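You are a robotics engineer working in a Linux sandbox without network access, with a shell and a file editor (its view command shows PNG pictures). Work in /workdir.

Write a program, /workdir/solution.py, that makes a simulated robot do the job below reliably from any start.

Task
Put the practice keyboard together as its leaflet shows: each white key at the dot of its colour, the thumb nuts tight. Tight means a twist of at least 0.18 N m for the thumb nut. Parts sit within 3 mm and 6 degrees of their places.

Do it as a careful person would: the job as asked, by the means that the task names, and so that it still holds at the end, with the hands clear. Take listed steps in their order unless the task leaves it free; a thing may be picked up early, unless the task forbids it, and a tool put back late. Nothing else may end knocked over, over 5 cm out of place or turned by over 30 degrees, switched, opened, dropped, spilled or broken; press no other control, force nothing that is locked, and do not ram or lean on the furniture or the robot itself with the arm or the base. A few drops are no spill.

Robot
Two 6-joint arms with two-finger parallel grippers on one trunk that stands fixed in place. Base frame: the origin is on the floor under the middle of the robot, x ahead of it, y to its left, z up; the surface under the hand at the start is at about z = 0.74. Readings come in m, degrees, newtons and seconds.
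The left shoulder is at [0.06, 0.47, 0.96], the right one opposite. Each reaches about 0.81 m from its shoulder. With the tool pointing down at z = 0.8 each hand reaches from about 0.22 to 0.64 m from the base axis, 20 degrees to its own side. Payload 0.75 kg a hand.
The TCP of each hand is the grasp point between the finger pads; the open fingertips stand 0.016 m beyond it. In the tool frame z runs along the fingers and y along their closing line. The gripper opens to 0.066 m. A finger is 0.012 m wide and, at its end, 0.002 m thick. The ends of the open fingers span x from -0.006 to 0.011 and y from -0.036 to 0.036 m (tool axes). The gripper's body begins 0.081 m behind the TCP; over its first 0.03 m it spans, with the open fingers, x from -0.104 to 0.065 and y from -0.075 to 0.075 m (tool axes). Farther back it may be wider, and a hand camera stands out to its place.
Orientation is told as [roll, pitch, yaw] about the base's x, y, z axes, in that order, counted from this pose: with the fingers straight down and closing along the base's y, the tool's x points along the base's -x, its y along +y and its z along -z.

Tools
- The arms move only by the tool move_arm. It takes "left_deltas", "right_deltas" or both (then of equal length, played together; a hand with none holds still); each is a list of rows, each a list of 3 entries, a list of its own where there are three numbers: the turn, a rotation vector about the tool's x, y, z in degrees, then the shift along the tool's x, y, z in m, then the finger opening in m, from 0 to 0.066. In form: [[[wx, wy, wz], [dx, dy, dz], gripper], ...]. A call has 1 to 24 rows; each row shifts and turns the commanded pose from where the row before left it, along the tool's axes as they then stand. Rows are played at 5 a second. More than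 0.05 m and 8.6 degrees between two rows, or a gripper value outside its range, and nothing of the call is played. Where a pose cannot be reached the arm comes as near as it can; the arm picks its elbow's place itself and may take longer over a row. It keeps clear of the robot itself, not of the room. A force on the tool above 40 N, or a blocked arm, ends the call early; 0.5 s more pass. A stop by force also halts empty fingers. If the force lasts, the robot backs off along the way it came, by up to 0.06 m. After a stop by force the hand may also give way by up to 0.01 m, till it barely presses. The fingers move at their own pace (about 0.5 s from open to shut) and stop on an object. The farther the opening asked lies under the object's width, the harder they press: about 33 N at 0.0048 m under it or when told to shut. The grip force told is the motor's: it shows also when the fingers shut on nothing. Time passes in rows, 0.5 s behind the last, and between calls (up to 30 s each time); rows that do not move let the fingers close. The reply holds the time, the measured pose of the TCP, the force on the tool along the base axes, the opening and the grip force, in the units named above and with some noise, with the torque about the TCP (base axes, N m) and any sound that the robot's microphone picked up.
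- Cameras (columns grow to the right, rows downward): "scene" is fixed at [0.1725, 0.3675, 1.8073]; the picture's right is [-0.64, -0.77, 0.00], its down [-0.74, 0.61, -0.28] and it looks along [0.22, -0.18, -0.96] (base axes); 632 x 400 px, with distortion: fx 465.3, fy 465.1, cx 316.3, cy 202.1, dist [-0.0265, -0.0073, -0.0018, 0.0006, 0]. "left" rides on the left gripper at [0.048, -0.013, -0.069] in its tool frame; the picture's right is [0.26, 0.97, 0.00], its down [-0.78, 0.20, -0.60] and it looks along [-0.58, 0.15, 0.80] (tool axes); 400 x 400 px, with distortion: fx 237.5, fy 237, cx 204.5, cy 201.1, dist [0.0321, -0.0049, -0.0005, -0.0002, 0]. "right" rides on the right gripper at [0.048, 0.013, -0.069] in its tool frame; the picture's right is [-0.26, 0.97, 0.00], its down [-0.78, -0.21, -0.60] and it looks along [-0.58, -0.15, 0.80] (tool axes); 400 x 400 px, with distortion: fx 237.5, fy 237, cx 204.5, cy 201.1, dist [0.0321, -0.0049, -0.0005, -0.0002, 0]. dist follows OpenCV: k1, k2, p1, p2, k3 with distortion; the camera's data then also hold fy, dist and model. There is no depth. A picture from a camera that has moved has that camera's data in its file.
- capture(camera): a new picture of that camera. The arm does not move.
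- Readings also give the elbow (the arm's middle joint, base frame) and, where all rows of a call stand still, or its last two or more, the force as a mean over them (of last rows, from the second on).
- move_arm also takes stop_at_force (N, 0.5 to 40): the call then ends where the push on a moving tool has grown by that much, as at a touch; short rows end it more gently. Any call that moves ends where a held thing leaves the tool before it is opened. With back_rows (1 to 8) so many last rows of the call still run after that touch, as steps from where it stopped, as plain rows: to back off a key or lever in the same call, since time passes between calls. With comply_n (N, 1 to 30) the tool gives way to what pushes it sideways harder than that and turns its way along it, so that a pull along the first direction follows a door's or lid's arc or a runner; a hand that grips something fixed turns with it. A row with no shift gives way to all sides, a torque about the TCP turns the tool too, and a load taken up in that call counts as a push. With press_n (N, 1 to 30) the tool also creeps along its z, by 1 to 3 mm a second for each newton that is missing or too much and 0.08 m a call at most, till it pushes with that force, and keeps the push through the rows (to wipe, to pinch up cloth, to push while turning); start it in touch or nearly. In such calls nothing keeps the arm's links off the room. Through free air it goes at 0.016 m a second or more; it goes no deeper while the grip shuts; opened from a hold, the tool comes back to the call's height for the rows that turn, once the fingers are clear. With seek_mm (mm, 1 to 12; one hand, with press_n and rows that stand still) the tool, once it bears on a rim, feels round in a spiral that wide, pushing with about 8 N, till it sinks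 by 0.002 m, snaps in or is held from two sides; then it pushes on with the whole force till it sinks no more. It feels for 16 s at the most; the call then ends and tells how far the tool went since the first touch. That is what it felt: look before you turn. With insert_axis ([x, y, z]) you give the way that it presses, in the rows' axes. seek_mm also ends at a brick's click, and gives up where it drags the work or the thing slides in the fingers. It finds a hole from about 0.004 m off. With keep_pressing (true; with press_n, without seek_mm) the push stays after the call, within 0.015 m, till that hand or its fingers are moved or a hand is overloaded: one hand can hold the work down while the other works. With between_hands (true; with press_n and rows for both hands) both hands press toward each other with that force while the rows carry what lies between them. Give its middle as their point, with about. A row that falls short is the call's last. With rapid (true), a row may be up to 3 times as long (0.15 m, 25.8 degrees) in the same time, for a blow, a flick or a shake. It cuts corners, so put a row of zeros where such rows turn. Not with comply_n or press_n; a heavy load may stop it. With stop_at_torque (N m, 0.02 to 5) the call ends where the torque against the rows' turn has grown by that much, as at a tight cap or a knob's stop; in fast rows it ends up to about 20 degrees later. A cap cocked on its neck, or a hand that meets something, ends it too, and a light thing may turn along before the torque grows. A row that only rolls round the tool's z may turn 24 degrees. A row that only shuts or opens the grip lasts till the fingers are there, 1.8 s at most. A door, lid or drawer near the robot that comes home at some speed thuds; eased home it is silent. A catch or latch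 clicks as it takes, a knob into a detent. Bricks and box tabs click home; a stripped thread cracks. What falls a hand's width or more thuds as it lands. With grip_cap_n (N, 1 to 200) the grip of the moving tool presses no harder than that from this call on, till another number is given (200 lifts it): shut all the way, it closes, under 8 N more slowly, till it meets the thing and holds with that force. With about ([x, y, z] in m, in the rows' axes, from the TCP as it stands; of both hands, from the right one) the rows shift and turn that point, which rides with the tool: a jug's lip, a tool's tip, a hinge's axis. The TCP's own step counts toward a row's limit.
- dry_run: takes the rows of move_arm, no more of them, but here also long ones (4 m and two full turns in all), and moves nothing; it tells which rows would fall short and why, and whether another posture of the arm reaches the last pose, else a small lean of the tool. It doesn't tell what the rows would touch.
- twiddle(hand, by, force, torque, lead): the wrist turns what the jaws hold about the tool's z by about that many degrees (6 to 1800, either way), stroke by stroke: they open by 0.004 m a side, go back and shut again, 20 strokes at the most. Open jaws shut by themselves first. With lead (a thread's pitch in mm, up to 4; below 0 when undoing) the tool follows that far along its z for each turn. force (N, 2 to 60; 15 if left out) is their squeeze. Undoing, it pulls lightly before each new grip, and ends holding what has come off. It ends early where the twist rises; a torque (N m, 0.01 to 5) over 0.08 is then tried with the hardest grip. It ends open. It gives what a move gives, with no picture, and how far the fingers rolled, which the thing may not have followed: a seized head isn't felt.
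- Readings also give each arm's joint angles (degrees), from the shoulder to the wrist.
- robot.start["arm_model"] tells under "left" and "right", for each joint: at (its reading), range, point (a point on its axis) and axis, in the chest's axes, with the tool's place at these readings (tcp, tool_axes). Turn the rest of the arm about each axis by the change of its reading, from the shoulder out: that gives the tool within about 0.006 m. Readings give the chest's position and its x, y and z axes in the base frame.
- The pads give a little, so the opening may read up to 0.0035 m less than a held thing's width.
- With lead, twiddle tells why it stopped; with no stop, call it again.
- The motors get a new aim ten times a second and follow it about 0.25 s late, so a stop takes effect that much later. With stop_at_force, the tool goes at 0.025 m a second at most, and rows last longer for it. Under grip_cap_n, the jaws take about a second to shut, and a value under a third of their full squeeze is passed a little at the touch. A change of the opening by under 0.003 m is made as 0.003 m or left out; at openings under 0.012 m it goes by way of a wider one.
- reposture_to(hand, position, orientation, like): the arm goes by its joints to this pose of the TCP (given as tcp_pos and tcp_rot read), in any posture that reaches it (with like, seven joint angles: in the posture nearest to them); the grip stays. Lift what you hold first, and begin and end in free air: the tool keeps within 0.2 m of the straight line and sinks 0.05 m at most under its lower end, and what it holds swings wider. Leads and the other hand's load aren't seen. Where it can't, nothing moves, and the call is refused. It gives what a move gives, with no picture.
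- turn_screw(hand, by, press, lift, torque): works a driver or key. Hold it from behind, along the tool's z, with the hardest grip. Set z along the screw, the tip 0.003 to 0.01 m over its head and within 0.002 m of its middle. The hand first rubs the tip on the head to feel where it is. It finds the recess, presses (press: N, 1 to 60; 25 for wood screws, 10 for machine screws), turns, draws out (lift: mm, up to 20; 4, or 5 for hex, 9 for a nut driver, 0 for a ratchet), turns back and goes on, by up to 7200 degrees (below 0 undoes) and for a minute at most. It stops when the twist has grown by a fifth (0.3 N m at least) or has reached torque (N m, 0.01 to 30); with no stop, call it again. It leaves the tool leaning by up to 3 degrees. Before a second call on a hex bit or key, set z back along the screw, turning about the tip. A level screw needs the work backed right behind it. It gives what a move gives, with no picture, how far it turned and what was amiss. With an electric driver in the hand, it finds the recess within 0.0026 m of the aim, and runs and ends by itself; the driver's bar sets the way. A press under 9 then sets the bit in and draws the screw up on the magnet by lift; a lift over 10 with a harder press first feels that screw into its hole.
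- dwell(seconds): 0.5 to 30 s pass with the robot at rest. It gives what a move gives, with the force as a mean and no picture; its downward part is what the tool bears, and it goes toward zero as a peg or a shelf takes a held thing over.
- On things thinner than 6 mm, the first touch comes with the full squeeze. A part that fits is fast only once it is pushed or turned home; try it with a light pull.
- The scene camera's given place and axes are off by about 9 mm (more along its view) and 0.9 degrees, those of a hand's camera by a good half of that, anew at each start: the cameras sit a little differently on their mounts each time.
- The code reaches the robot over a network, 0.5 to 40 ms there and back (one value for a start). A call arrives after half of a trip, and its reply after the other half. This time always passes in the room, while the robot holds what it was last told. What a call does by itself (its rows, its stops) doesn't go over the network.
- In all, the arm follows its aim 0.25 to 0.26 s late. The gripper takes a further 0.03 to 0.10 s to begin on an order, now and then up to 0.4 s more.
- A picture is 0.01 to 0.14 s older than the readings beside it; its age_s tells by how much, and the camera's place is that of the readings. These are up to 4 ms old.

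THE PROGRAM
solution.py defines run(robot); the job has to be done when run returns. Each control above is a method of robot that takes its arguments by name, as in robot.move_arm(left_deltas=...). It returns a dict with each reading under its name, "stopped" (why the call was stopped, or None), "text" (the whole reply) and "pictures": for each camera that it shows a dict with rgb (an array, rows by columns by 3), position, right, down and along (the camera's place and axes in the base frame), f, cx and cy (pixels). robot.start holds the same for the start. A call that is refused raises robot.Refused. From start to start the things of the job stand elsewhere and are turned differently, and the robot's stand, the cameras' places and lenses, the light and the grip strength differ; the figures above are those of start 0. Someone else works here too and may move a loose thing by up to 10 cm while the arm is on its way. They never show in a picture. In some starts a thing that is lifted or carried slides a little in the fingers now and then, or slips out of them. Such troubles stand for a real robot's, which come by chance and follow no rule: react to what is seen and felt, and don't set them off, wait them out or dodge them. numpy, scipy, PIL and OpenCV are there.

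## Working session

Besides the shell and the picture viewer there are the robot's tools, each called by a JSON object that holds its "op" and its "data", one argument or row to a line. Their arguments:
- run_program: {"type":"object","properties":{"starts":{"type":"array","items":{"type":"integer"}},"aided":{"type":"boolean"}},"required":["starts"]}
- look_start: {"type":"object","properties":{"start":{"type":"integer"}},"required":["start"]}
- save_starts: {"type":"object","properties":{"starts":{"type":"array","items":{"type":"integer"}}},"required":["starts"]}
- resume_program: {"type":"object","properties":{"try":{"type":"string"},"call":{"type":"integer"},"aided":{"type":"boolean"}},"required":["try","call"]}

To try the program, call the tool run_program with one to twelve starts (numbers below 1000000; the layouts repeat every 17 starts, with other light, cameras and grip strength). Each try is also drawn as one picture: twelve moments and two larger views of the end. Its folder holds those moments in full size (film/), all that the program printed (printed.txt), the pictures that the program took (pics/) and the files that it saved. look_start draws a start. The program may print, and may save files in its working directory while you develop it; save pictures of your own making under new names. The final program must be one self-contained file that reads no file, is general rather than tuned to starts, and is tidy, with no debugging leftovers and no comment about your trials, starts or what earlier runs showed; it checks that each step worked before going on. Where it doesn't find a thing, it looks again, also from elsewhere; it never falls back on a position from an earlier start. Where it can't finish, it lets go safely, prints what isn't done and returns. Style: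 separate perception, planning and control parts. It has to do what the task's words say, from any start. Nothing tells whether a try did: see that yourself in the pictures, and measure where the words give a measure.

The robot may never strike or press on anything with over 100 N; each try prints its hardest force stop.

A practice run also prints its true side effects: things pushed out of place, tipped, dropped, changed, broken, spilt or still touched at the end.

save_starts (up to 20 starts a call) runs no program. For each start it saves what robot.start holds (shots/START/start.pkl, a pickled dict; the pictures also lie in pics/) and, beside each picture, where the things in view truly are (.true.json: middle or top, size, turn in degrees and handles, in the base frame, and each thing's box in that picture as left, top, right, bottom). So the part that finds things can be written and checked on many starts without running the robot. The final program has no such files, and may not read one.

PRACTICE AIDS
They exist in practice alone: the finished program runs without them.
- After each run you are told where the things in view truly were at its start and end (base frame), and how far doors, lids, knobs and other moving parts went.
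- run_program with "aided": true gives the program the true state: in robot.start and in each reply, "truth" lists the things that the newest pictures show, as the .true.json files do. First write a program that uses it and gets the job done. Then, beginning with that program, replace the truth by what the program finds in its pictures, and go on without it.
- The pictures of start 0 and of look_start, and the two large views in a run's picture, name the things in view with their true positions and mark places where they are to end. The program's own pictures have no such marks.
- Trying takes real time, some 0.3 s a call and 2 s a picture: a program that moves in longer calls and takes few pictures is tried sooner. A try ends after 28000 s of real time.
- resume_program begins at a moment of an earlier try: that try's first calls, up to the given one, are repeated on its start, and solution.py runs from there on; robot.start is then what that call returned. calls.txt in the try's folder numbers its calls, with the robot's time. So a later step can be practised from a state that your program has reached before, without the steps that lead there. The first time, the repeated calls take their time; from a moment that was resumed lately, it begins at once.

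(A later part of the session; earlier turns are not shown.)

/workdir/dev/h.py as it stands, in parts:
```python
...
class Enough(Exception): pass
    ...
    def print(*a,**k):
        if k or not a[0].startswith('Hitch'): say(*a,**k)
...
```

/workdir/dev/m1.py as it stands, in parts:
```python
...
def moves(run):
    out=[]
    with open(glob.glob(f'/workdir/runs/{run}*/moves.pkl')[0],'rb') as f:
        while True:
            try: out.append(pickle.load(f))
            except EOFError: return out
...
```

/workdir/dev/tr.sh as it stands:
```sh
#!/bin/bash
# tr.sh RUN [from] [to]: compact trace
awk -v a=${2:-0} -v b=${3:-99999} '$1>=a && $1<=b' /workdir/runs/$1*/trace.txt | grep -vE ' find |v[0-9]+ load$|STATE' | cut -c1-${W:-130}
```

```bash
cd /workdir && cat src/48_bench.py src/50_plan.py src/55_grasp.py
```

```text
class Bench:
    """What is known about the things on the table."""

    def __init__(self):
        self.bed, self.loose, self.fitted = None, [], []
        self.mat, self.tight = None, []

    @property
    def level(self):
        """The height of the mat."""
        return self.bed.pose[2, 3] if self.bed else TABLE + MAT_THICKNESS

    @property
    def things(self):
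        return [self.bed] * bool(self.bed) + self.fitted + self.loose

    def apart_from(self, *parts):
        return [thing for thing in self.things if thing not in parts]

    def named(self, name):
        return [part for part in self.loose if part.name == name]

    def missing(self):
        names = [step.name for step in STEPS]
        for part in self.fitted + self.loose:
            names.remove(part.name)
        return names

    def admit(self, part):
        """Takes in a part that was found, if one of its name is missing and nothing else is in its place."""
        if part.name in self.missing() and not any(overlap(part, other) for other in self.things):
            self.loose.append(part)

    def outline_mat(self, views):
        """Finds the mat's four corners."""
        top = TopView(views, self.level, self.things)
        blue = cv2.morphologyEx(np.uint8(top.odds["mat"] > 0.5), cv2.MORPH_OPEN, np.ones((4, 4), np.uint8))
        covered = blue.copy()
        for thing in self.things:
            cells = (apply(thing.pose, thing.shape.corners)[:, 1::-1] - top.CORNER[::-1]) / top.CELL
            cv2.polylines(covered, [cv2.convexHull(np.int32(cells))], True, 1, 12)
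        labels = cv2.connectedComponents(covered)[1]
        corner = np.int32((apply(self.bed.pose, self.bed.shape.corners[0])[:2] - top.CORNER) / top.CELL)
        cells = np.argwhere((labels == labels[tuple(corner)]) & (blue > 0))
        cells = cells * top.CELL + top.CORNER if len(cells) > 999 else apply(self.bed.pose, self.bed.shape.corners)[:, :2]
        self.mat = cv2.boxPoints(cv2.minAreaRect(np.float32(cells)))

    def inside_mat(self, points):
        """How far points lie inside the mat's edge."""
        inward = unit(self.mat.mean(0) - (self.mat + np.roll(self.mat, 1, 0)) / 2)
        return (points[..., :2] @ inward.T - (self.mat * inward).sum(1)).min(-1)

    def floor(self, point):
        """The height of the mat or of the bare table at a point."""
        return self.level - MAT_THICKNESS * (self.inside_mat(point) < -6)

    def on_offer(self, places):
        """How believable it is, from 0 to 1, that a part has its middle at these places."""
        outside = np.maximum(-self.inside_mat(places), 0)
        return np.where((outside < 190) & (places[:, 0] > 190), 1 - outside / 700, 0)


# ======================================================================
# Planning: room to move, and places to look from
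# ======================================================================

TRUNK = Shape([box("anything", (100, 166), (-800, 800), (700, 866))])
HIGH_ENOUGH = 108.0


def vantages(kinematics, target, level, distances):
    """Yields (joints, direction of view) for hand poses from which the camera sees a target well."""
    aim = kinematics.mount @ turn_x(12 * DEG)
    points, _ = hand_points(WIDE_OPEN)
    for yaw, pitch, roll in itertools.product(range(0, 360, 30), (-15, 5, 25), (-20, 0, 20)):
        turn = turn_z(yaw * DEG) @ turn_y(pitch * DEG) @ turn_x(roll * DEG) @ FINGERS_DOWN
        extent = apply(turn, points)
        for distance in distances:
            tool = shift(*(target - apply(turn @ aim, (0, 0, distance)))) @ turn
            low, high = extent.min(0) + tool[:3, 3], extent.max(0) + tool[:3, 3]
            joints = kinematics.joints(tool, 5)
            if joints is not None and low[2] > level + HIGH_ENOUGH + 35 * (low[0] < 200) and high[0] < 690:
                yield joints, (turn @ aim)[:3, 2]


def best_vantage(kinematics, now, target, level, distances, used=()):
    """The joints for a steep look at a target, near the present ones and unlike the directions already used."""
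    def cost(option):
        joints, direction = option
        likeness = sum(max(0.0, 0.5 - np.linalg.norm(direction - other)) for other in used)
        return 4 * (1 + direction[2]) + 0.5 * direction[1] + 0.15 * np.abs(joints - now).max() + 3 * likeness

    return min(vantages(kinematics, target, level, distances), key=cost, default=(None, None))


def varied_vantages(kinematics, targets, level, count):
    """Joints for looks at targets from postures that differ as much as possible."""
    options = [joints for target in targets for joints, direction in vantages(kinematics, target, level, (210, 290))
               if direction[2] < -0.62]
    chosen = options[:1]
    while 0 < len(chosen) < min(count, len(options)):
        apart = (np.array(options)[:, None] - chosen) * (3, 1.5, 1, 1.5, 1.5, 0.5)
        chosen.append(options[np.linalg.norm(apart, axis=2).min(1).argmax()])
    return sorted(chosen, key=lambda joints: joints[5])


def room(points, things, floor, spare=0.0):
    """The least distance from points, less what each should have to spare, to things, the table and the trunk."""
    spare = np.broadcast_to(spare, len(points))
    least = (np.minimum(points[:, 2] - floor, TRUNK.gaps(points)) - spare).min()
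    for thing in things:
        local = apply(inverse(thing.pose), points)
        near = (np.abs(local - thing.shape.middle) < thing.shape.size / 2 + 16).all(1)
        if near.any():
            least = min(least, (thing.shape.gaps(local[near]) - spare[near]).min())
    return least


def hand_room(tool, opening, things, floor):
    points, spare = hand_points(round(opening))
    return room(apply(tool, points), things, floor, spare)


def raised(kinematics, joints, height):
    """Joints that hold the hand so much higher, drawn in toward the shoulder as far as that needs."""
    tool = shift(z=height) @ kinematics.tool(joints)
    inward = unit((kinematics.shoulder - apply(tool, (0, 0, -HAND))) * (1, 1, 0))
    options = (kinematics.joints(shift(*inward * draw) @ tool) for draw in range(0, 200, 10))
    return next((option for option in options if option is not None), joints)


def above(kinematics, tool, height):
    """Joints that hold the hand at a height over a tool pose; None if that pose is out of reach."""
    joints = kinematics.joints(tool)
    return None if joints is None else raised(kinematics, joints, height)


def circling(rows):
    """For each row of a searching move, the share of the way done and a point of one round that ends in the middle."""
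    shares = np.arange(1, rows + 1) / rows
    return zip(shares, np.column_stack([np.cos(8 * shares), np.sin(8 * shares)]) * (shares < 0.85)[:, None])


def crisscross(rows, bearing):
    """For each row of a searching move, the share of the way done and a point of strokes through the middle."""
    shares = np.arange(1, rows + 1) / rows
    ways = np.column_stack([np.cos(bearing + np.pi * shares), np.sin(bearing + np.pi * shares)])
    return zip(shares, ways * np.sin(6 * np.pi * shares)[:, None])


def wiggle(rows):
    """For each row of a searching move, the share of the way done and a point of a circling that swells and dies away."""
    shares = np.arange(1, rows + 1) / rows
    sways = np.column_stack([np.cos(5 * np.pi * shares), np.sin(5 * np.pi * shares)])
    return zip(shares, sways * np.interp(shares, (0, 0.2, 0.5, 0.8, 0.95), (0, 0.3, 1, 1, 0))[:, None])


def way_over(kinematics, start, end, load, ceiling):
    """Stations in joint space between two postures that keep the hand, and its load's points, above a ceiling."""
    points = np.vstack([hand_points(WIDE_OPEN)[0][::3], load])

    def lack(joints):
        spots = apply(kinematics.tool(joints), points)
        return (np.where(spots[:, 0] < 185, TRUNK.bounds[1, 2] + 15, ceiling) - spots[:, 2]).max()

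    for extra in range(0, 150, 15):
        stations = [raised(kinematics, joints, max(lack(joints) + extra, 0)) for joints in (start, end)]
        if max(lack(joints) for joints in np.linspace(*stations, 12)) < 6:
            break
    return stations + [end]



# ======================================================================
# Planning: grasps, and which hand takes a part where
# ======================================================================

# The tool's pose in the part's frame, the width between the pads, and what speaks against it in the air and at a seat.
Grasp = collections.namedtuple("Grasp", "tool width strain awkwardness")
# What speaks against each of some grasps for one arm, and at which of a part's like poses it is best made.
Access = collections.namedtuple("Access", "arm options costs places")
# One arm takes a part, seen as lying at `start`, and brings it to `goal`, which is its seat if `final`.
Move = collections.namedtuple("Move", "cost arm part grasp start goal final")
# One arm turns a nut on its stud clockwise, from a first angle to a last.
Stroke = collections.namedtuple("Stroke", "cost arm grasp first last")
LEANS = (-30, -15, 0, 12, 24, 35)
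MEETING_POINT = (400, 0, 930)


def tool_at(x, tip, lean, turn):
    """The tool with its fingertips' lowest corner at height `tip`, its wrist leaning by `lean` degrees toward -x."""
    tip += 5 * abs(math.sin(lean * DEG))
    return shift(x, 0, tip) @ turn_y(-lean * DEG) @ turn_z(turn) @ FINGERS_DOWN @ shift(-PAD_MIDDLE, 0, -FINGER[0, 0])


def nut_grasps():
    return [Grasp(shift(z=9.5) @ turn_y(-lean * DEG) @ turn_z(np.pi) @ FINGERS_DOWN @ shift(-PAD_MIDDLE, 0, -9),
                  26, 0.0, abs(lean) / 20 + (lean < 0)) for lean in (0, 10, 18, 26, 35, 43, -18, -30)]


def upright_grasps(name):
    """Those are cheap that lie near the part's middle and let the camera see a hole."""
    shape = SHAPES[name]
    holes = ((shape.low + shape.high) / 2)[shape.material == MATERIAL["hole"], 0]
    places, width, tip = {"sharp": ((15, 36, 99, 145), 12.5, 9), "cheek": ((70, 88, 108, 130, 140, 161), 24.8, 25),
                          "rail": ((55, 75, 111, 147, 167), 23.8, 4)}.get(name, ((62, 82, 132, 145, 190), 13, 8))
    found = []
    for x, lean, side in itertools.product(places, LEANS, (1, -1)):
        ahead = side * (holes[name == "cheek":] - x) * math.cos(lean * DEG)
        awkwardness = 3 * (not ((ahead > 12) & (ahead < 44)).any()) + (side * lean - 20) ** 2 / 2500
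        # A cheek that is pushed down far from its stud cocks on it.
        awkwardness += (name == "cheek") * max(0.0, abs(x - holes[1]) - 16) / 3
        found.append(Grasp(tool_at(x, tip, lean, np.pi * (side > 0)), width, ((x - shape.middle[0]) / 60) ** 2, awkwardness))
    return found


def toppled_grasps(name, quarters):
    shape = SHAPES[name]
    rest, body = lying(shape, quarters), shape.high[0] - shape.low[0]
    width = body[2] if quarters % 2 else 13 if name in NOTES else body[1]
    tip = apply(rest, (0, 0, body[2] / 2))[2] - 3.5
    return [Grasp(inverse(rest) @ tool_at(shape.middle[0] + x, tip, lean, turn), width, ((x - 12) / 40) ** 2 + abs(lean) / 40, 0.0)
            for x, lean, turn in itertools.product((-15, 10, 35, 60), (-25, 0, 25), (0, np.pi))]


@functools.lru_cache(maxsize=None)
def grasps(name, quarters=0):
    """The ways to hold a part from above, when it is rolled about its length by so many quarter turns."""
    if name == "nut":
        return nut_grasps()
    return toppled_grasps(name, quarters) if quarters else upright_grasps(name)


def symmetries(name):
    """The turns that leave a part as it was."""
    if name == "nut":
        return [turn_z(angle * DEG) for angle in range(0, 360, 15)]
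    return [np.eye(4)] + [end_for_end(SHAPES[name])] * (name == "rail")


def stretch(kinematics, tool, rise):
    """What speaks against a tool pose near the end of an arm's reach; infinite where it can't work there."""
    if any(kinematics.joints(shift(z=height) @ tool, margin) is None for height, margin in ((0, 2.5), (rise, 0.5))):
        return np.inf
    span = np.linalg.norm(apply(tool, (0, 0, -HAND)) - kinematics.shoulder)
    return (max(0.0, span - 555) / 25) ** 2 + span / 1000


def access(arm, options, places, things=(), floor=TABLE, gap=3, rise=45.0):
    """An arm's access to a part, given its like poses with a penalty for each, and the things around it."""
    costs = np.zeros((len(places), len(options)))
    for (row, (place, penalty)), (column, grasp) in itertools.product(enumerate(places), enumerate(options)):
        cost = penalty + arm.mishaps[id(grasp)] / 2 + stretch(arm.kinematics, place @ grasp.tool, rise)
        if cost < np.inf:
            clear = hand_room(place @ grasp.tool, grasp.width + 2 * gap, things, floor)
            cost += np.inf if clear < -0.5 else max(0.0, 3 - clear) / 3
        costs[row, column] = cost
    return Access(arm, options, costs.min(0), [places[row][0] for row in costs.argmin(0)])


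def resting_access(arm, bench, part, place, rolls=(0,)):
    """Access to a part that lies at a place. With rolls, the fingers may come at it so many degrees askew."""
    middle, quarters = shift(*part.shape.middle), quarter_turns(place)
    places = [(place @ turn @ middle @ turn_x(roll * DEG) @ inverse(middle), abs(roll) / 8)
              for turn in symmetries(part.name)[:1 if quarters else None] for roll in rolls]
    floor = bench.floor(apply(place, part.shape.middle))
    return access(arm, grasps(part.name, quarters), places, bench.apart_from(part), floor)


def picking_accesses(arms, bench, parts):
    """The arms' accesses to those of some loose parts that they can take, askew only if need be; the easiest first."""
    for rolls in ((0,), (-7, 7, -14, 14, -21, 21, -28, 28)):
        found = [(part, resting_access(arm, bench, part, part.pose, rolls)) for part in parts for arm in arms]
        found = [(part, start) for part, start in found if start.costs.min() < np.inf]
        if found:
            return sorted(found, key=lambda entry: (entry[1].costs + [grasp.strain for grasp in entry[1].options]).min())
    return []


def seat_access(arm, bench, step):
    """Fingers have to stay above the white keys, so a part may have to be let go a little over its seat."""
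    drop = {"cheek": 5.5, "rail": 0.0, "nut": THREAD_LENGTH}.get(step.name, 11.5)
    rise = step.pins[0][2] - step.seat[2, 3] - drop + 15
    places = [(bench.bed.pose @ shift(z=drop) @ step.seat @ turn, 0) for turn in symmetries(step.name)]
    things = [thing for thing in bench.things if thing.name != step.name or thing in bench.fitted]
    return access(arm, grasps(step.name, 0), places, things, bench.level, 2, rise)


def best_move(part, start, goal, final=False):
    """The cheapest grasp that suits two accesses of one arm."""
    costs = start.costs + goal.costs + [grasp.strain + final * grasp.awkwardness for grasp in start.options]
    best = costs.argmin()
    return Move(costs[best], start.arm, part, start.options[best], start.places[best], goal.places[best], final)


def cheapest(options):
    return min((option for option in options if option.cost < np.inf), key=lambda option: option.cost, default=None)


def free_places(bench, part, arms):
    """Yields poses on the mat at which a part would lie clear of everything else, first those near all these arms."""
    along = unit(bench.mat[1] - bench.mat[0])
    grid = box_skin([*zip(bench.mat.min(0), bench.mat.max(0)), (bench.level, bench.level)], 10)
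    distance = np.max([np.linalg.norm((grid - arm.kinematics.shoulder)[:, :2], axis=1) for arm in arms], 0)
    grid, distance = grid[distance < 750], distance[distance < 750]
    middle = part.shape.middle * (1, 1, 0)
    outline = box_skin([*part.shape.bounds.T[:2], (4, 4)], 14) - middle
    options = []
    for angle in math.atan2(along[1], along[0]) + np.arange(1 if part.kind == "nut" else 8) * np.pi / 4:
        points = grid[:, None] + apply(turn_z(angle), outline)
        clear = bench.inside_mat(points).min(1) + 4
        for thing in bench.apart_from(part):
            beyond = np.abs(apply(inverse(thing.pose), points) - thing.shape.middle) - thing.shape.size / 2
            clear = np.minimum(clear, np.linalg.norm(np.maximum(beyond, 0), axis=2).min(1))
        costs = np.maximum(distance, 500) / 30 - np.minimum(clear, 30) / 8
        options += [(costs[k], shift(*grid[k]) @ turn_z(angle)) for k in np.flatnonzero(clear > 11)]
    frames = np.array([frame for _, frame in sorted(options, key=lambda option: option[0])])
    for _ in range(120):
        if len(frames):
            yield frames[0] @ shift(*-middle)
            frames = frames[np.abs((frames - frames[0])[:, :2] * (99, 99, 0, 1)).max((1, 2)) > 25]


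def best_of_first(moves, count):
    return cheapest(itertools.islice((move for move in moves if move.cost < np.inf), count))


def setting_down(bench, part, start):
    """The move that lays a part down at any free place; None if there is none."""
    rest = lying(part.shape, quarter_turns(FINGERS_DOWN @ inverse(start.options[0].tool)))
    goals = (access(start.arm, start.options, [(place @ turn @ rest, 0) for turn in symmetries(part.name)], bench.apart_from(part), bench.level)
             for place in free_places(bench, part, [start.arm]))
    return best_of_first((best_move(part, start, goal) for goal in goals), 4)


def unloading_move(arm, bench):
    """The move that gets rid of what a hand holds: to a free place, or else back to where it came from."""
    taken = arm.errand
    return setting_down(bench, arm.held, Access(arm, [taken.grasp], np.zeros(1), [taken.start])) or taken._replace(goal=taken.start)


def relays(bench, part, start, seats):
    """Yields moves that lay a part down where one of the arms can take it on to its seat."""
    for place in free_places(bench, part, [seat.arm for seat in seats]):
        rests = {seat.arm: resting_access(seat.arm, bench, part, place) for seat in seats}
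        move = best_move(part, start, rests[start.arm])
        yield move._replace(cost=move.cost + min(best_move(part, rests[seat.arm], seat, True).cost for seat in seats) + 1)


def fitting_move(arms, bench, step):
    """The move that brings a part to the step's seat, or else to a place from which one can. None if there is none."""
    seats = [seat_access(arm, bench, step) for arm in arms]
    starts = picking_accesses(arms, bench, [part for part in bench.named(step.name) if not quarter_turns(part.pose)])
    moves = [best_move(part, start, seat, True) for part, start in starts for seat in seats if seat.arm is start.arm]
    if starts and min(move.cost for move in moves) > 5 and min(seat.costs.min() for seat in seats) < np.inf:
        moves += filter(None, [best_of_first(relays(bench, *starts[0], seats), 8)])
    return cheapest(moves)


def hands_apart(one, other):
    """The least distance between two hands that hold one part, with their fingers a little open."""
    points = [apply(grasp.tool, hand_points(round(grasp.width + 20))[0]) for grasp in (one, other)]
    return KDTree(points[0]).query(points[1])[0].min()


def righting_moves(arms, bench, step):
    """Two moves that roll a toppled part by a quarter turn, as one hand takes it over from the other; or None."""
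    toppled = [part for part in bench.named(step.name) if quarter_turns(part.pose)]
    for part, start in picking_accesses(arms, bench, toppled):
        taker, now = arms[start.arm is arms[0]], quarter_turns(part.pose)
        then = now - np.sign(now)
        facing = np.pi * (now * start.arm.kinematics.shoulder[1] < 0)
        meeting = shift(*MEETING_POINT) @ turn_z(facing) @ turn_x((now + then) * np.pi / 4) @ shift(*-part.shape.middle)
        offer = best_move(part, start, access(start.arm, start.options, [(meeting, 0)]))
        options = [grasp for grasp in grasps(part.name, then) if hands_apart(offer.grasp, grasp) > 22]
        onward = options and setting_down(bench, part, access(taker, options, [(meeting, 0)]))
        if offer.cost < np.inf and onward:
            return offer, onward
    return None


def clearing_move(arms, bench, step):
    """The move that takes away the loose part nearest to the step's part or to its seat; None if there is none."""
    wanted = bench.named(step.name) + [Part(step.name, bench.bed.pose @ step.seat)]
    gaps = {part: room(apply(part.pose, part.shape.edge_point[::8]), wanted, 0) for part in bench.loose if part not in wanted}
    for other in sorted((part for part in gaps if gaps[part] < 16), key=gaps.get):
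        moves = [setting_down(bench, part, start) for part, start in picking_accesses(arms, bench, [other])]
        if any(moves):
            return cheapest(filter(None, moves))
    return None


def strokes(arm, bench, step, grasp):
    """Yields the strokes of up to half a turn that an arm can give a nut on its stud with one grasp."""
    things, run = [thing for thing in bench.things if thing.kind != "nut"], []
    for angle in np.arange(552, 0, -8) * DEG:
        tool = bench.bed.pose @ step.seat @ turn_z(angle) @ grasp.tool
        joints, cost = arm.kinematics.joints(tool), stretch(arm.kinematics, tool, 28)
        if cost == np.inf or hand_room(tool, grasp.width + 14, things, bench.level) < 0 or joints[4] < 22 * DEG:
            run = []
            continue
        run = (run[-23:] if run and np.abs(joints - run[-1][1]).max() < 20 * DEG else []) + [(angle, joints, cost)]
        if len(run) > 5:
            yield Stroke(60 / len(run) + np.mean([entry[2] for entry in run]) / 2 + grasp.awkwardness, arm, grasp, run[0][0], angle)


def best_stroke(arms, bench, step):
    return cheapest(stroke for arm in arms for grasp in grasps("nut", 0) for stroke in strokes(arm, bench, step, grasp))
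```

```bash
cd /workdir && W=125 dev/tr.sh 028_start19 60 75; echo ...; W=125 dev/tr.sh 028_start19 300 310; echo ...;  W=125 dev/tr.sh 028_start19 345 480
```

```text
64 97s calibrated left 10 [-0.82  0.26 -0.31  1.7  -1.39  2.13 -0.15  0.02  0.03 -1.94  1.89  3.26  0.4   0.03  0.31] [0.86 0
64 97s refined [array([-0.84,  0.13, -0.23,  1.78, -1.31,  2.08, -0.12, -0.01,  0.02, -2.01,  1.96,  2.98,  0.37,  0.03,  0.3
64 97s STEP do do left True False 1.0 (73.2 0.0 22.5 | 180.0 -24.0 -0.0)
66 129s v1 part do 0.38 [-1.3  1.7  1.3]
66 129s HITCH fit the do is not where it was
69 136s v2 check_bed True (534.2 64.7 750.0 | 0.0 -0.0 1.7)
75 144s review sol 0.84
75 144s review si 0.8
75 144s review do 0.25
75 144s review fa 1.0
75 144s review la 0.81
75 144s review re 0.78
75 144s review mi 0.76
75 144s review sharp 1.0
75 144s review sharp 1.0
75 144s review sharp 1.0
75 144s review sharp 1.0
75 144s review sharp 1.0
75 144s review cheek 1.0
75 144s review cheek 1.0
75 144s review rail 0.6
75 144s review nut 1.0
75 144s review nut 1.0
75 144s v3 check_place []
75 144s v4 check_place []
75 144s v5 check_place []
75 144s STEP do do left True False 1.0 (70.9 0.0 21.4 | 180.0 -35.0 -0.0)
...
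302 462s v87 seated 0.59 (-0.1 0.0 1.0 | 1.3 -0.1 0.1)
302 462s STEP si si left True False 2.6 (50.9 0.0 21.4 | 180.0 -35.0 -0.0)
304 466s v88 part si 0.85 [ 0.2 -0.5 -0.4]
308 472s gripped 19.2 [0.  0.8 0.9] 27.0
308 472s HITCH fit the fingers did not close on the si
...
346 544s load si 0.87 (0.0 -0.0 -0.0 | -0.2 0.0 -0.0) 11.299999999999999
346 544s v103 bed 0.60 277 all 0.60 277 load 0.75 297 [-0.2 -0.3 -1.4 -0.1  0.   0.1]
346 544s   holes [[-0.8, 0.1, -17.2], [-0.8, 0.2, -11.1]] [-11.8, 17.7, 1.3]
348 547s release 0.5 [ 0.4  0.4 -1.6]
353 553s v104 seated 0.64 (-0.8 -0.1 6.3 | -2.6 -4.1 0.5)
361 566s v105 seated 0.62 (-0.3 -0.2 7.2 | -2.7 -4.8 1.1)
369 580s v106 seated 0.70 (0.5 -0.3 1.4 | -1.1 -0.1 0.6)
369 580s STEP sharp sharp right False False 3.3 (109.1 0.0 23.0 | 180.0 -30.0 180.0)
374 594s v107 part sharp 0.78 [-0.  -0.3  0.5]
381 603s gripped 11.299999999999999 [-0.5 -0.6  1.1] 26.1
382 606s   ! move_arm stopped in row 7 (right hand): the held thing left the tool; the commanded pose is now the measured one
382 606s HITCH fit the sharp has slipped
388 621s v108 check_bed True (535.2 65.3 750.0 | 0.0 0.0 1.4)
388 621s astray? do 0.73 0.4
388 621s astray? re 0.68 0.6
388 621s astray? mi 0.64 0.6
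388 621s astray? fa 0.65 0.4
388 621s astray? sol 0.67 0.4
388 621s astray? la 0.74 0.2
388 621s astray? si 0.76 0.3
395 634s review sharp 0.71
395 634s review sharp 0.78
395 634s review sharp 0.7
395 634s review sharp 0.79
395 634s review cheek 0.69
395 634s review cheek 0.77
395 634s review nut 0.71
395 634s review nut 0.82
395 634s review rail 1.0
395 634s v109 check_place []
395 634s v110 check_place []
395 634s v111 check_place []
395 634s STEP sharp sharp right False False 3.3 (103.9 0.0 26.0 | 180.0 30.0 0.0)
397 641s v112 part sharp 0.70 [ 0.4  0.3 -0.1]
402 647s HITCH fit the fingers do not get down to the sharp
407 660s v113 check_bed True (535.5 65.0 750.0 | 0.0 0.0 1.3)
407 660s astray? do 0.73 0.4
407 660s astray? re 0.69 0.5
407 660s astray? mi 0.63 0.5
407 660s astray? fa 0.67 0.4
407 660s astray? sol 0.7 0.4
407 660s astray? la 0.7 0.4
407 660s astray? si 0.76 0.4
414 673s review sharp 0.72
414 673s review sharp 0.8
414 673s review sharp 0.7
414 673s review sharp 0.78
414 673s review cheek 0.69
414 673s review cheek 0.77
414 673s review nut 0.71
414 673s review nut 0.82
414 673s review rail 1.0
414 673s review sharp 0.77
414 673s v114 check_place []
414 673s v115 check_place []
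414 673s v116 check_place []
414 673s STEP sharp sharp right False False 3.5 (92.9 0.0 24.1 | 180.0 -12.0 -0.0)
417 683s v117 part sharp 0.79 [ 0.4  0.  -0.1]
421 689s gripped 11.299999999999999 [ 0.2 -0.1  0. ] 26.6
423 691s load sharp 0.91 (0.4 -0.3 -1.0 | -0.3 0.3 0.2) 11.299999999999999
425 696s load sharp 0.88 (-0.1 0.0 -0.4 | 0.1 0.2 0.1) 11.299999999999999
431 704s STEP sharp sharp left True False 1.4 (90.2 0.0 23.5 | 180.0 -24.0 -0.0)
434 713s v120 part sharp 0.82 [-0.6 -0.1 -0.4]
441 721s HITCH fit the fingers do not get down to the sharp
445 730s v121 check_bed False (535.5 65.0 750.0 | 0.0 0.0 1.3)
448 744s v122 check_bed True (535.2 66.8 750.0 | -0.0 0.0 1.3)
448 744s astray? mi 0.76 0.5
448 744s astray? fa 0.76 0.4
448 744s astray? sol 0.74 0.4
448 744s astray? la 0.74 0.3
448 744s astray? si 0.71 0.4
454 752s review sharp 0.82
454 752s review sharp 1.0
454 752s review sharp 1.0
454 752s review sharp 1.0
454 752s review cheek 1.0
454 752s review cheek 1.0
454 752s review nut 0.69
454 752s review nut 0.75
454 752s review rail 1.0
454 752s review sharp 0.63
454 752s v123 check_place []
454 752s v124 check_place []
454 752s v125 check_place []
454 752s STEP sharp sharp left True False 1.4 (87.9 0.0 22.4 | 180.0 -35.0 -0.0)
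457 763s v126 part sharp 0.81 [-0.7  0.9 -0.2]
462 770s gripped 11.299999999999999 [ 0.7 -0.6  0.8] 26.8
463 772s   ! move_arm stopped in row 6 (left hand): the held thing left the tool; the commanded pose is now the measured one 
463 772s HITCH fit the sharp has slipped
467 781s v127 check_bed False (535.2 66.8 750.0 | -0.0 0.0 1.3)
470 794s v128 check_bed True (534.3 66.4 750.0 | -0.0 0.0 1.3)
470 794s astray? mi 0.74 0.5
470 794s astray? fa 0.77 0.5
470 794s astray? sol 0.75 0.3
470 794s astray? la 0.75 0.4
470 794s astray? si 0.69 0.3
476 802s review sharp 1.0
476 802s review sharp 1.0
476 802s review sharp 1.0
476 802s review cheek 1.0
476 802s review cheek 1.0
476 802s review nut 0.69
476 802s review nut 0.75
476 802s review rail 1.0
476 802s review sharp 0.65
476 802s v129 check_place []
476 802s v130 check_place []
476 802s v131 check_place []
476 802s END real 1217 cpu 95
```

```bash
cd /workdir && cat > dev/mv.sh <<'E'
#!/bin/bash
# mv.sh RUN from to: the moves log
awk -v a=${2:-0} -v b=${3:-99999} '$1>=a && $1<=b' /workdir/runs/$1*/moves.txt | sed -E 's/\[ +/[/g; s/ +\]/]/g; s/  +/ /g; s/\. / /g; s/\.\]/]/g' | cut -c1-${W:-200}
E
chmod +x dev/mv.sh; dev/mv.sh 028_start19 375 382; echo; dev/mv.sh 028_start19 398 402; echo; dev/mv.sh 028_start19 435 441; echo; dev/mv.sh 028_start19 458 463; cat dev/show.py
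```

```text
375 r 3 True q [36 37 94 -34 27 -124] dq [-0.04 0.4 0.09 -0.38 -0.67 0.5] err [0.01 0.39 -0.08 0.26 0.07 -0.28] miss [0.9 0.3 3.4] [-0.9, 1.2, 3.1] [-0.17, 0.14, -0.14] 22.4
376 r 1 True q [36 36 94 -34 26 -124] dq [-0.01 -0.39 0.08 -0.26 -0.07 0.28] err [0.04 -0.32 0 -0.22 -0.24 0.39] miss [-1.1 -1.4 -3.4] [7.3, 5.1, -3.4] [-0.15, 0.14, -0.13] 22.4
377 r 1 True q [36 37 94 -34 27 -125] dq [-0.04 0.32 -0 0.22 0.24 -0.39] err [-0 0.39 -0.07 0.31 0.19 -0.5] miss [1.1 0.8 3.6] [-2.5, -1.2, 3.4] [0.03, 0.04, -0.07] 22.4
378 r 1 True q [36 36 94 -34 27 -124] dq [0 -0.39 0.07 -0.31 -0.19 0.5] err [-0.01 -0.41 -0.04 0.19 0.03 -0.41] miss [-0.9 -0.7 -3.9] [3.9, 3.0, -4.6] [0.04, -0.02, 0.02] 22.4
379 r 7 True q [36 39 95 -38 24 -120] dq [0 0.15 -0.01 -0.17 -0.1 0.2] err [-0.01 0.26 0.04 0.02 0.04 -0.05] miss [0.9 0.8 2.7] [-3.2, -2.8, 3.1] [-0.18, 0.11, -0.14] 22.4
380 r 1 True q [36 40 94 -39 24 -119] dq [0.01 0.13 -0.06 -0.51 -0.33 0.6] err [-0.01 0.23 -0.07 -0.64 -0.04 0.69] miss [-0.6 0.4 1.3] [-3.9, -3.1, 3.6] [-0.2, 0.14, -0.13] 22.4
382 r 6 False q [36 34 94 -31 29 -126] dq [0 -0.3 -0.05 0.32 0.3 -0.37] err [0.02 -0.51 0.1 -0.15 -0.25 0.27] miss [-1 -1.1 -4.6] [1.0, 0.9, -0.5] [-0.17, 0.14, -0.09] 0.0

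398 r 4 True q [36 36 93 -34 28 55] dq [0.04 0.34 0.02 -0.35 -0.26 0.38] err [0.03 0.1 -0.12 -0.32 0.08 0.42] miss [-0.5 -0.1 0.1] [0.3, 0.2, 3.9] [-0.15, 0.14, -0.13] 22.4
399 r 6 True q [36 39 93 -37 26 58] dq [-0 0.16 0 -0.18 -0.14 0.2] err [0.09 0.29 -0.22 0.29 0.59 -0.14] miss [1.1 0.7 2.3] [-4.2, -2.5, 3.0] [-0.18, 0.12, -0.14] 22.4
400 r 1 True q [36 40 93 -38 25 58] dq [-0.09 0.09 0.2 -0.76 -0.88 0.66] err [-0.01 0.12 -0.16 0.22 -0.31 -0.25] miss [-0.7 -1.5 0.2] [1.7, 1.8, 1.8] [-0.2, 0.07, -0.07] 22.4
401 r 1 True q [36 39 94 -38 25 58] dq [0.01 -0.12 0.16 -0.22 0.31 0.25] err [-0.01 -0.73 0.1 0.1 -0.37 -0.19] miss [-1.7 -2.2 -6.6] [7.2, 5.1, -4.8] [-0.05, 0.06, -0.02] 22.4
402 r 1 True q [36 40 94 -38 25 58] dq [0.01 0.73 -0.1 -0.1 0.37 0.19] err [-0.03 0.44 0.01 0.08 -0.11 -0.21] miss [1 0.7 4.2] [-8.4, -5.6, 2.3] [0.16, -0.08, 0.09] 22.4

435 l 3 True q [-56 53 59 -18 50 -142] dq [0.02 0.32 0.03 -0.25 -0.4 0.18] err [-0.16 0.09 0.1 0.36 0.06 -0.18] miss [1.4 -0.6 1.9] [1.5, -2.4, 3.4] [0.19, 0.11, -0.12] 31.1
436 l 1 True q [-56 53 59 -18 50 -141] dq [0.16 -0.09 -0.1 -0.36 -0.06 0.18] err [-0.07 0.12 -0.45 0.33 0.03 -0.08] miss [-1 1.3 -1.1] [-1.0, 1.8, -5.0] [-0.18, -0.18, 0.07] 31.1
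437 l 1 True q [-56 53 59 -19 50 -141] dq [0.07 -0.12 0.45 -0.33 -0.03 0.08] err [-0.05 -0.07 -0.03 -0.15 -0.05 0.13] miss [0.4 0.9 -1.2] [9.7, -15.6, -4.2] [0.06, 0.01, -0.05] 31.1
438 l 6 True q [-55 55 60 -19 48 -140] dq [0 0.14 0 -0.03 -0.13 0.05] err [0.03 0.21 0.12 0.08 0.47 -0.03] miss [1.5 -2.5 3.4] [-1.7, 2.7, 3.3] [0.25, 0.09, -0.07] 31.1
439 l 1 True q [-55 55 60 -19 48 -140] dq [-0.03 0.11 -0.13 -0.17 -0.76 0.16] err [0.03 0.08 0.15 0.13 0.18 0.03] miss [0.5 -1.7 1.9] [-5.6, 7.7, 2.4] [0.2, 0.11, -0.1] 31.1
440 l 1 True q [-55 55 59 -19 47 -141] dq [-0.03 -0.08 -0.15 -0.13 -0.18 -0.03] err [-0 -0.51 0.06 0.08 -0.35 -0.25] miss [-1.7 1.7 -5.4] [5.9, -7.9, -4.6] [0.13, 0.08, -0.05] 31.1
441 l 1 True q [-56 56 60 -20 48 -140] dq [0 0.51 -0.06 -0.08 0.35 0.25] err [-0.03 0.23 0.24 -0.08 -0.12 0.09] miss [1.3 -1.2 3.7] [-7.3, 9.2, 2.5] [-0.19, -0.18, 0.08] 31.1

458 l 3 True q [-54 49 72 -36 36 -124] dq [0.01 0.36 0.02 -0.54 -0.37 0.55] err [-0.03 0.44 0.08 0.65 0.39 -0.45] miss [1.9 -2.7 6.2] [-4.8, 6.5, 3.1] [0.15, 0.2, -0.16] 31.1
459 l 1 True q [-54 48 72 -36 36 -124] dq [0.03 -0.44 -0.08 -0.65 -0.39 0.45] err [-0.04 -0.23 0.08 0.04 0.02 0.22] miss [0.3 0.3 -1.9] [-0.5, 0.4, -3.9] [0.08, 0.08, -0.08] 31.1
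460 l 6 True q [-54 51 72 -39 33 -121] dq [0 0.17 -0.03 -0.13 -0.11 0.13] err [-0.04 0.08 0.11 -0.68 -0.43 0.75] miss [0.1 1 0.5] [-1.2, 3.0, 3.3] [0.14, 0.19, -0.13] 31.1
461 l 1 True q [-54 51 72 -39 34 -122] dq [0.04 0.27 -0.15 0.39 0.18 -0.41] err [-0.05 -0.07 0.2 0.19 -0.04 -0.54] miss [0.8 -0.7 0.6] [-6.4, 7.2, 3.0] [-0.15, -0.15, 0.16] 31.1
463 l 6 False q [-53 47 72 -35 37 -125] dq [0 -0.26 -0.03 0.22 0.25 -0.27] err [0.04 0.49 0.3 -0.68 -0.67 0.85] miss [0 -0.5 5.8] [-1.2, 0.7, -0.9] [-0.05, -0.09, 0.07] 0.0
# show.py run cols zoom n n n ...   (negative n: no overlay)
from lib import *
L=logged(sys.argv[1]);N=[int(a) for a in sys.argv[4:]];z=float(sys.argv[3])
sheet([overlay(*revive(L[n]),z,6) if n>0 else cv2.resize(revive(L[-n])[0].rgb,None,fx=z,fy=z,interpolation=cv2.INTER_CUBIC) for n in N],int(sys.argv[2]),'/workdir/pics/a.png',labels=['%d %s'%(abs(n),L[abs(n)]['tag'][:22]) for n in N])
```

```bash
cd /workdir && python3 dev/show.py 028_start19 3 1 1 88 107 104 121 126 && echo ok
```

```text
ok
```

View /workdir/pics/a.png

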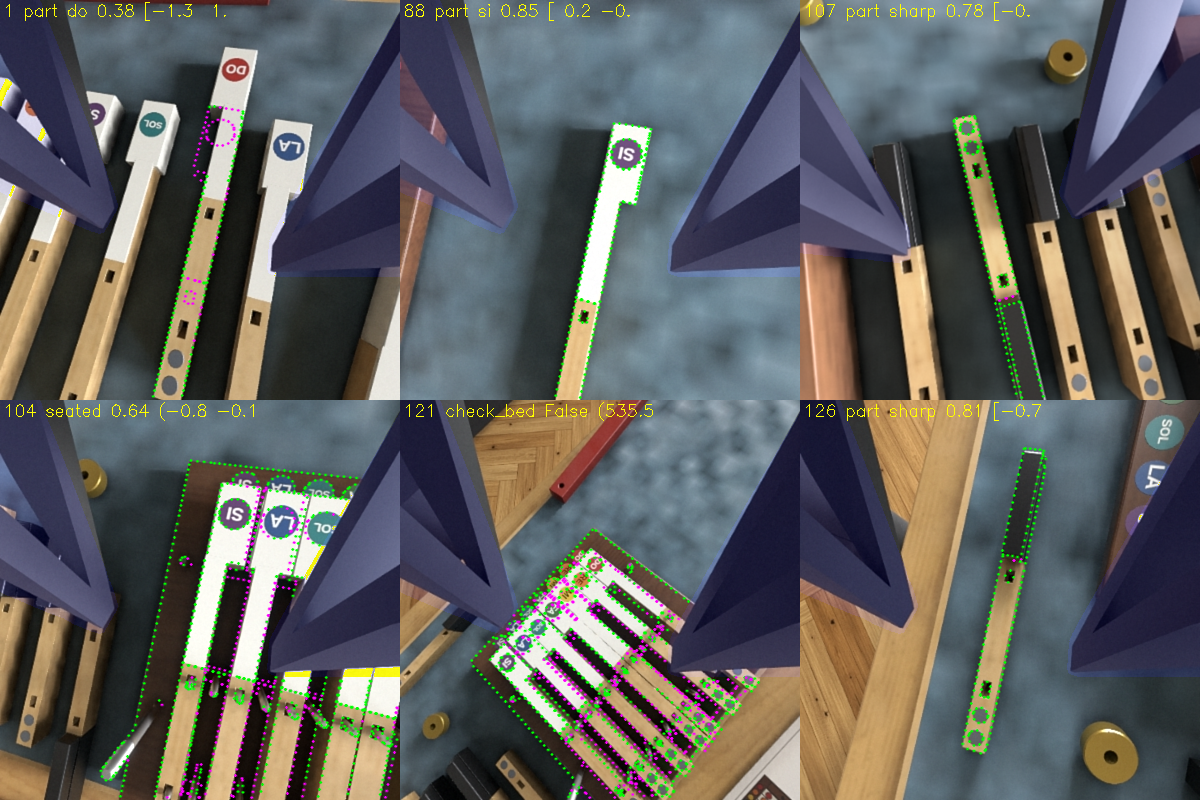

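```bash
cd /workdir
sed -i "s/ find |/ find | review | astray\\\\? |/" dev/tr.sh; W=125 dev/tr.sh 028_start32 215 245; dev/mv.sh 028_start32 232 242;  dev/mv.sh 028_start32 62 68
```

```text
215 362s load fa 0.52 (3.8 -1.2 0.8 | 0.2 -14.3 -0.4) 11.4
215 362s v52 bed 0.79 713 all 0.79 713 load 0.45 225 [ 0.6  0.2 -0.4 -0.1  0.1  0.1]
217 365s load fa 0.52 (1.8 0.1 0.8 | -0.0 -0.7 -0.2) 11.4
217 365s v54 bed 0.76 780 all 0.76 780 load 0.40 241 [ 0.  -0.3 -0.2 -0.1  0.4  0.1]
217 365s   holes [[3.6, 0.8, 6.5], [3.6, 1.0, 11.5]] [2.6, -1.9, 4.0]
222 370s     step [0.1 0.9 0.8] [-2.7, 2.5, 4.1]
223 371s     step [-0.2  0.8  0.7] [-3.3, 3.8, 4.6]
224 372s     step [0.2 0.5 0.3] [-3.4, 3.7, 4.4]
226 373s load fa 0.51 (-0.0 0.1 0.3 | 0.1 -0.3 -0.0) 11.4
226 373s v56 bed 0.76 907 all 0.76 907 load 0.37 277 [-0.1 -0.3 -0.3 -0.1  0.5  0. ]
226 373s   holes [[0.1, -0.1, -7.0], [0.1, -0.3, -1.4]] [-4.1, 5.3, 4.2]
229 380s load fa 0.41 (0.2 1.4 -0.1 | -0.4 -1.2 0.7) 11.4
229 380s HITCH fit the fa has slipped
235 399s v58 check_bed True (485.7 152.7 750.1 | 0.0 0.0 0.1)
239 412s load fa 0.37 (6.7 -1.6 0.9 | -0.2 12.2 -0.4) 11.4
241 417s   ! move_arm stopped in row 5 (left hand): the force on the tool passed its limit at 44 N (the readings are from aft
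241 417s HITCH unload the fa does not get down to the mat
232 l 27 True q [-10 -15 116 -0 79 -9] dq [0.31 -0.27 0.04 -0.61 0.24 -0.48] err [0.31 0.04 0.14 -0.45 -0.56 0.6] miss [-1.3 0.3 0.9] [8.2, -2.7, 1.3] [0.03, -0.21, -0.01] 11.4
234 r 28 True q [56 54 31 -6 65 -130] dq [0.27 0.4 -0.49 -0.04 -0.08 -0.81] err [-0.02 1.8 -1.56 -0.39 0.69 -0.02] miss [-2.1 -0.3 11.4] [3.4, 2.9, 2.5] [-0.15, 0.1, -0.04] 65.9
237 r 28 True q [9 -15 116 1 79 9] dq [-0.26 -0.4 0.48 0.03 0.08 0.8] err [-0.45 -0.18 0.35 0.75 -0.59 -0.59] miss [-0.3 -0.5 0.9] [8.3, 2.2, 0.9] [0.02, -0.22, 0.03] 65.9
238 l 19 True q [-31 13 130 -40 32 -85] dq [0 0.64 0.37 -0.61 -0.85 0.81] err [0.14 -0.09 -0.14 -0.01 0.33 0.15] miss [-0.5 0.1 -1.1] [1.2, -1.1, 2.8] [0.02, 0.19, -0.14] 11.4
240 l 9 True q [-19 27 136 -91 44 -24] dq [0.35 0.64 0.03 -0.75 0.76 1.22] err [0.01 -1.25 -0.08 0.36 -0.53 -1.65] miss [-4.4 0.1 -5.6] [-3.3, 2.6, 38.5] [7.72, 0.5, 0.35] 11.4
241 l 6 T False q [-19 27 136 -92 44 -24] dq [-0 0.15 -0.01 -0.08 0.04 0.18] err [0.14 -2.63 0.19 0.15 -0.7 -3.2] miss [-8 0 -12.5] [1.4, -1.5, 3.4] [1.4, 0.11, 0.06] 11.4
242 l 18 True q [-19 11 137 -77 45 -45] dq [-0 -0.14 -0.02 0.16 0.03 -0.22] err [0.13 -0.11 0.15 -0.46 0.13 0.77] miss [-0.2 -0.1 -0.9] [4.8, -1.4, -6.1] [-0.01, -0.02, 0.06] 11.4
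63 l 6 True q [-48 50 33 21 98 164] dq [0.11 0.9 -2.23 -0.59 1.7 1.12] err [-0.19 0.29 0.16 0.24 -0.25 -0.08] miss [0.3 1.2 3.4] [-13.8, 13.8, -4.3] [-0.09, -0.14, -0.03] 65.9
67 l 56 True q [2 14 126 -6 17 -170] dq [0.14 -0.09 0.27 -0.06 -0.25 -0.93] err [-0.02 0.02 -0.51 -3.58 0.4 3.57] miss [-2.6 3.7 -1.8] [8.7, 0.3, -5.0] [0.02, 0.18, -0.09] 65.9
```

```bash
cd /workdir && W=125 dev/tr.sh 028_start32 200 215; W=125 dev/tr.sh 028_start32 64 70; python3 dev/show.py 028_start32 3 1 49 50 51 54 56 59 && ls runs/028_start32/film | head -20
```

```text
200 342s release 0.5 [ 0.4  0.4 -0.2]
205 348s v48 seated 0.60 (-0.2 -0.8 0.1 | -1.2 0.0 -1.0)
205 348s STEP fa fa left True False 1.5 (73.2 0.0 22.5 | 180.0 -24.0 -0.0)
207 351s v49 part fa 0.81 [-0.6 -0.3 -0.2]
211 357s gripped 11.6 [-0.5 -0.5  0.1] 27.1
213 359s load fa 0.47 (-4.4 0.3 -0.4 | -0.3 -18.5 0.7) 11.4
215 362s load fa 0.52 (3.8 -1.2 0.8 | 0.2 -14.3 -0.4) 11.4
215 362s v52 bed 0.79 713 all 0.79 713 load 0.45 225 [ 0.6  0.2 -0.4 -0.1  0.1  0.1]
64 102s calibrated left 13 [ 0.44 -0.23  0.08 -2.42 -0.75 -0.07  0.02 -0.02  0.02  3.38 -1.22 -4.41 -0.05 -0.32 -0.33] [0.89 
64 102s refined [array([ 0.55, -0.07,  0.01, -2.43, -0.67,  0.09, -0.02, -0.23, -0.01,  3.86, -0.95, -5.06, -0.07, -0.4 , -0.
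64 102s STEP do do left True False 0.9 (73.2 0.0 22.5 | 180.0 -24.0 -0.0)
68 140s v1 part do 0.80 [-0.4  0.8  0.3]
68 140s HITCH fit the fingers do not get down to the do
00_0s.png
01_25s.png
02_73s.png
03_100s.png
04_159s.png
05_200s.png
06_278s.png
07_351s.png
08_436s.png
09_561s.png
10_783s.png
11_891s.png
```

View /workdir/pics/a.png

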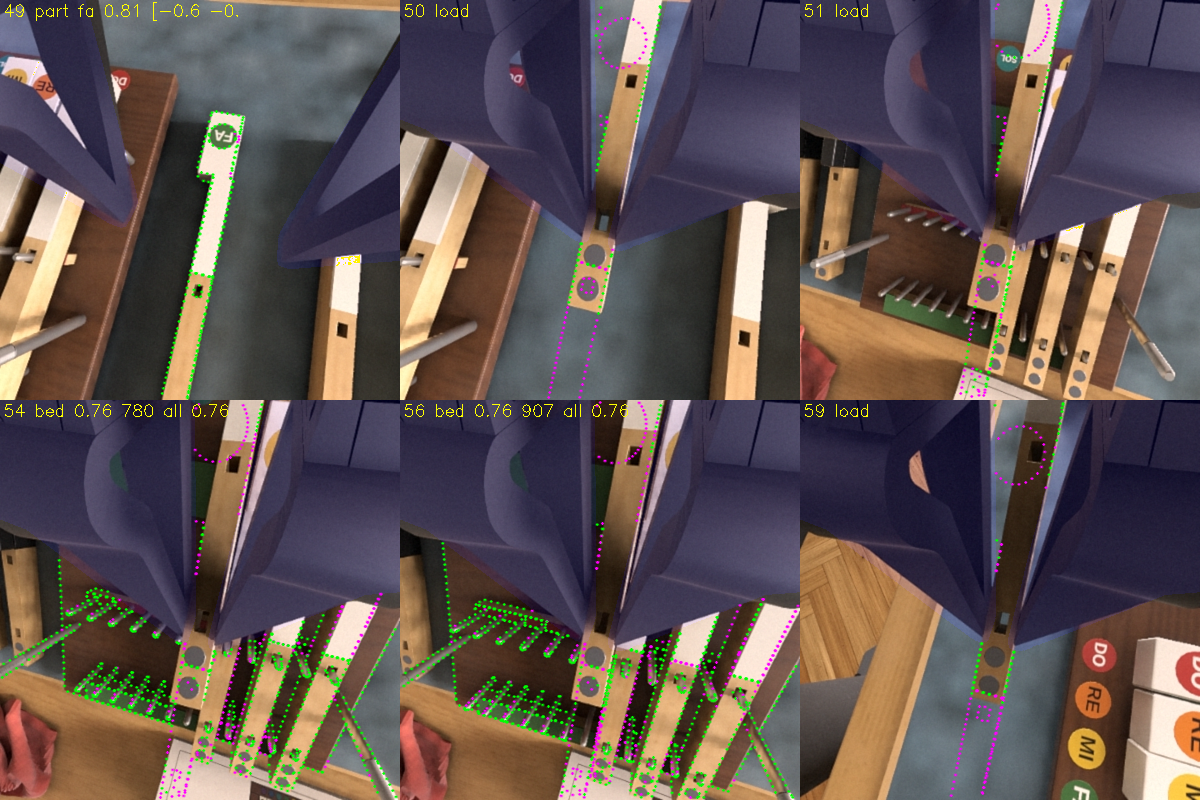

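```bash
cd /workdir && python3 -c "
import cv2,numpy as np
a=cv2.imread('runs/028_start32/film.png');print(a.shape)
ims=[cv2.imread('runs/028_start32/film/'+f) for f in ('08_436s.png','09_561s.png','10_783s.png','11_891s.png')];print(ims[0].shape)
cv2.imwrite('pics/a.png',cv2.resize(np.vstack([np.hstack(ims[:2]),np.hstack(ims[2:])]),None,fx=.8,fy=.8,interpolation=cv2.INTER_AREA))
"; grep -n '^241' runs/028_start32/trace.txt | cut -c1-400; sed -n 240,242p runs/028_start32/calls.txt | cut -c1-300
```

```text
(1000, 1280, 3)
(400, 640, 3)
185:241 417s   ! move_arm stopped in row 5 (left hand): the force on the tool passed its limit at 44 N (the readings are from after the stop); the commanded pose is now the measured one stopped in row 5 (left hand): the force on the tool passed its limit at 44 N (the readings are from after the stop); the commanded pose is now the measured one
186:241 417s HITCH unload the fa does not get down to the mat
240 415.2 s move_arm
241 416.7 s move_arm
242 421.0 s move_arm
```

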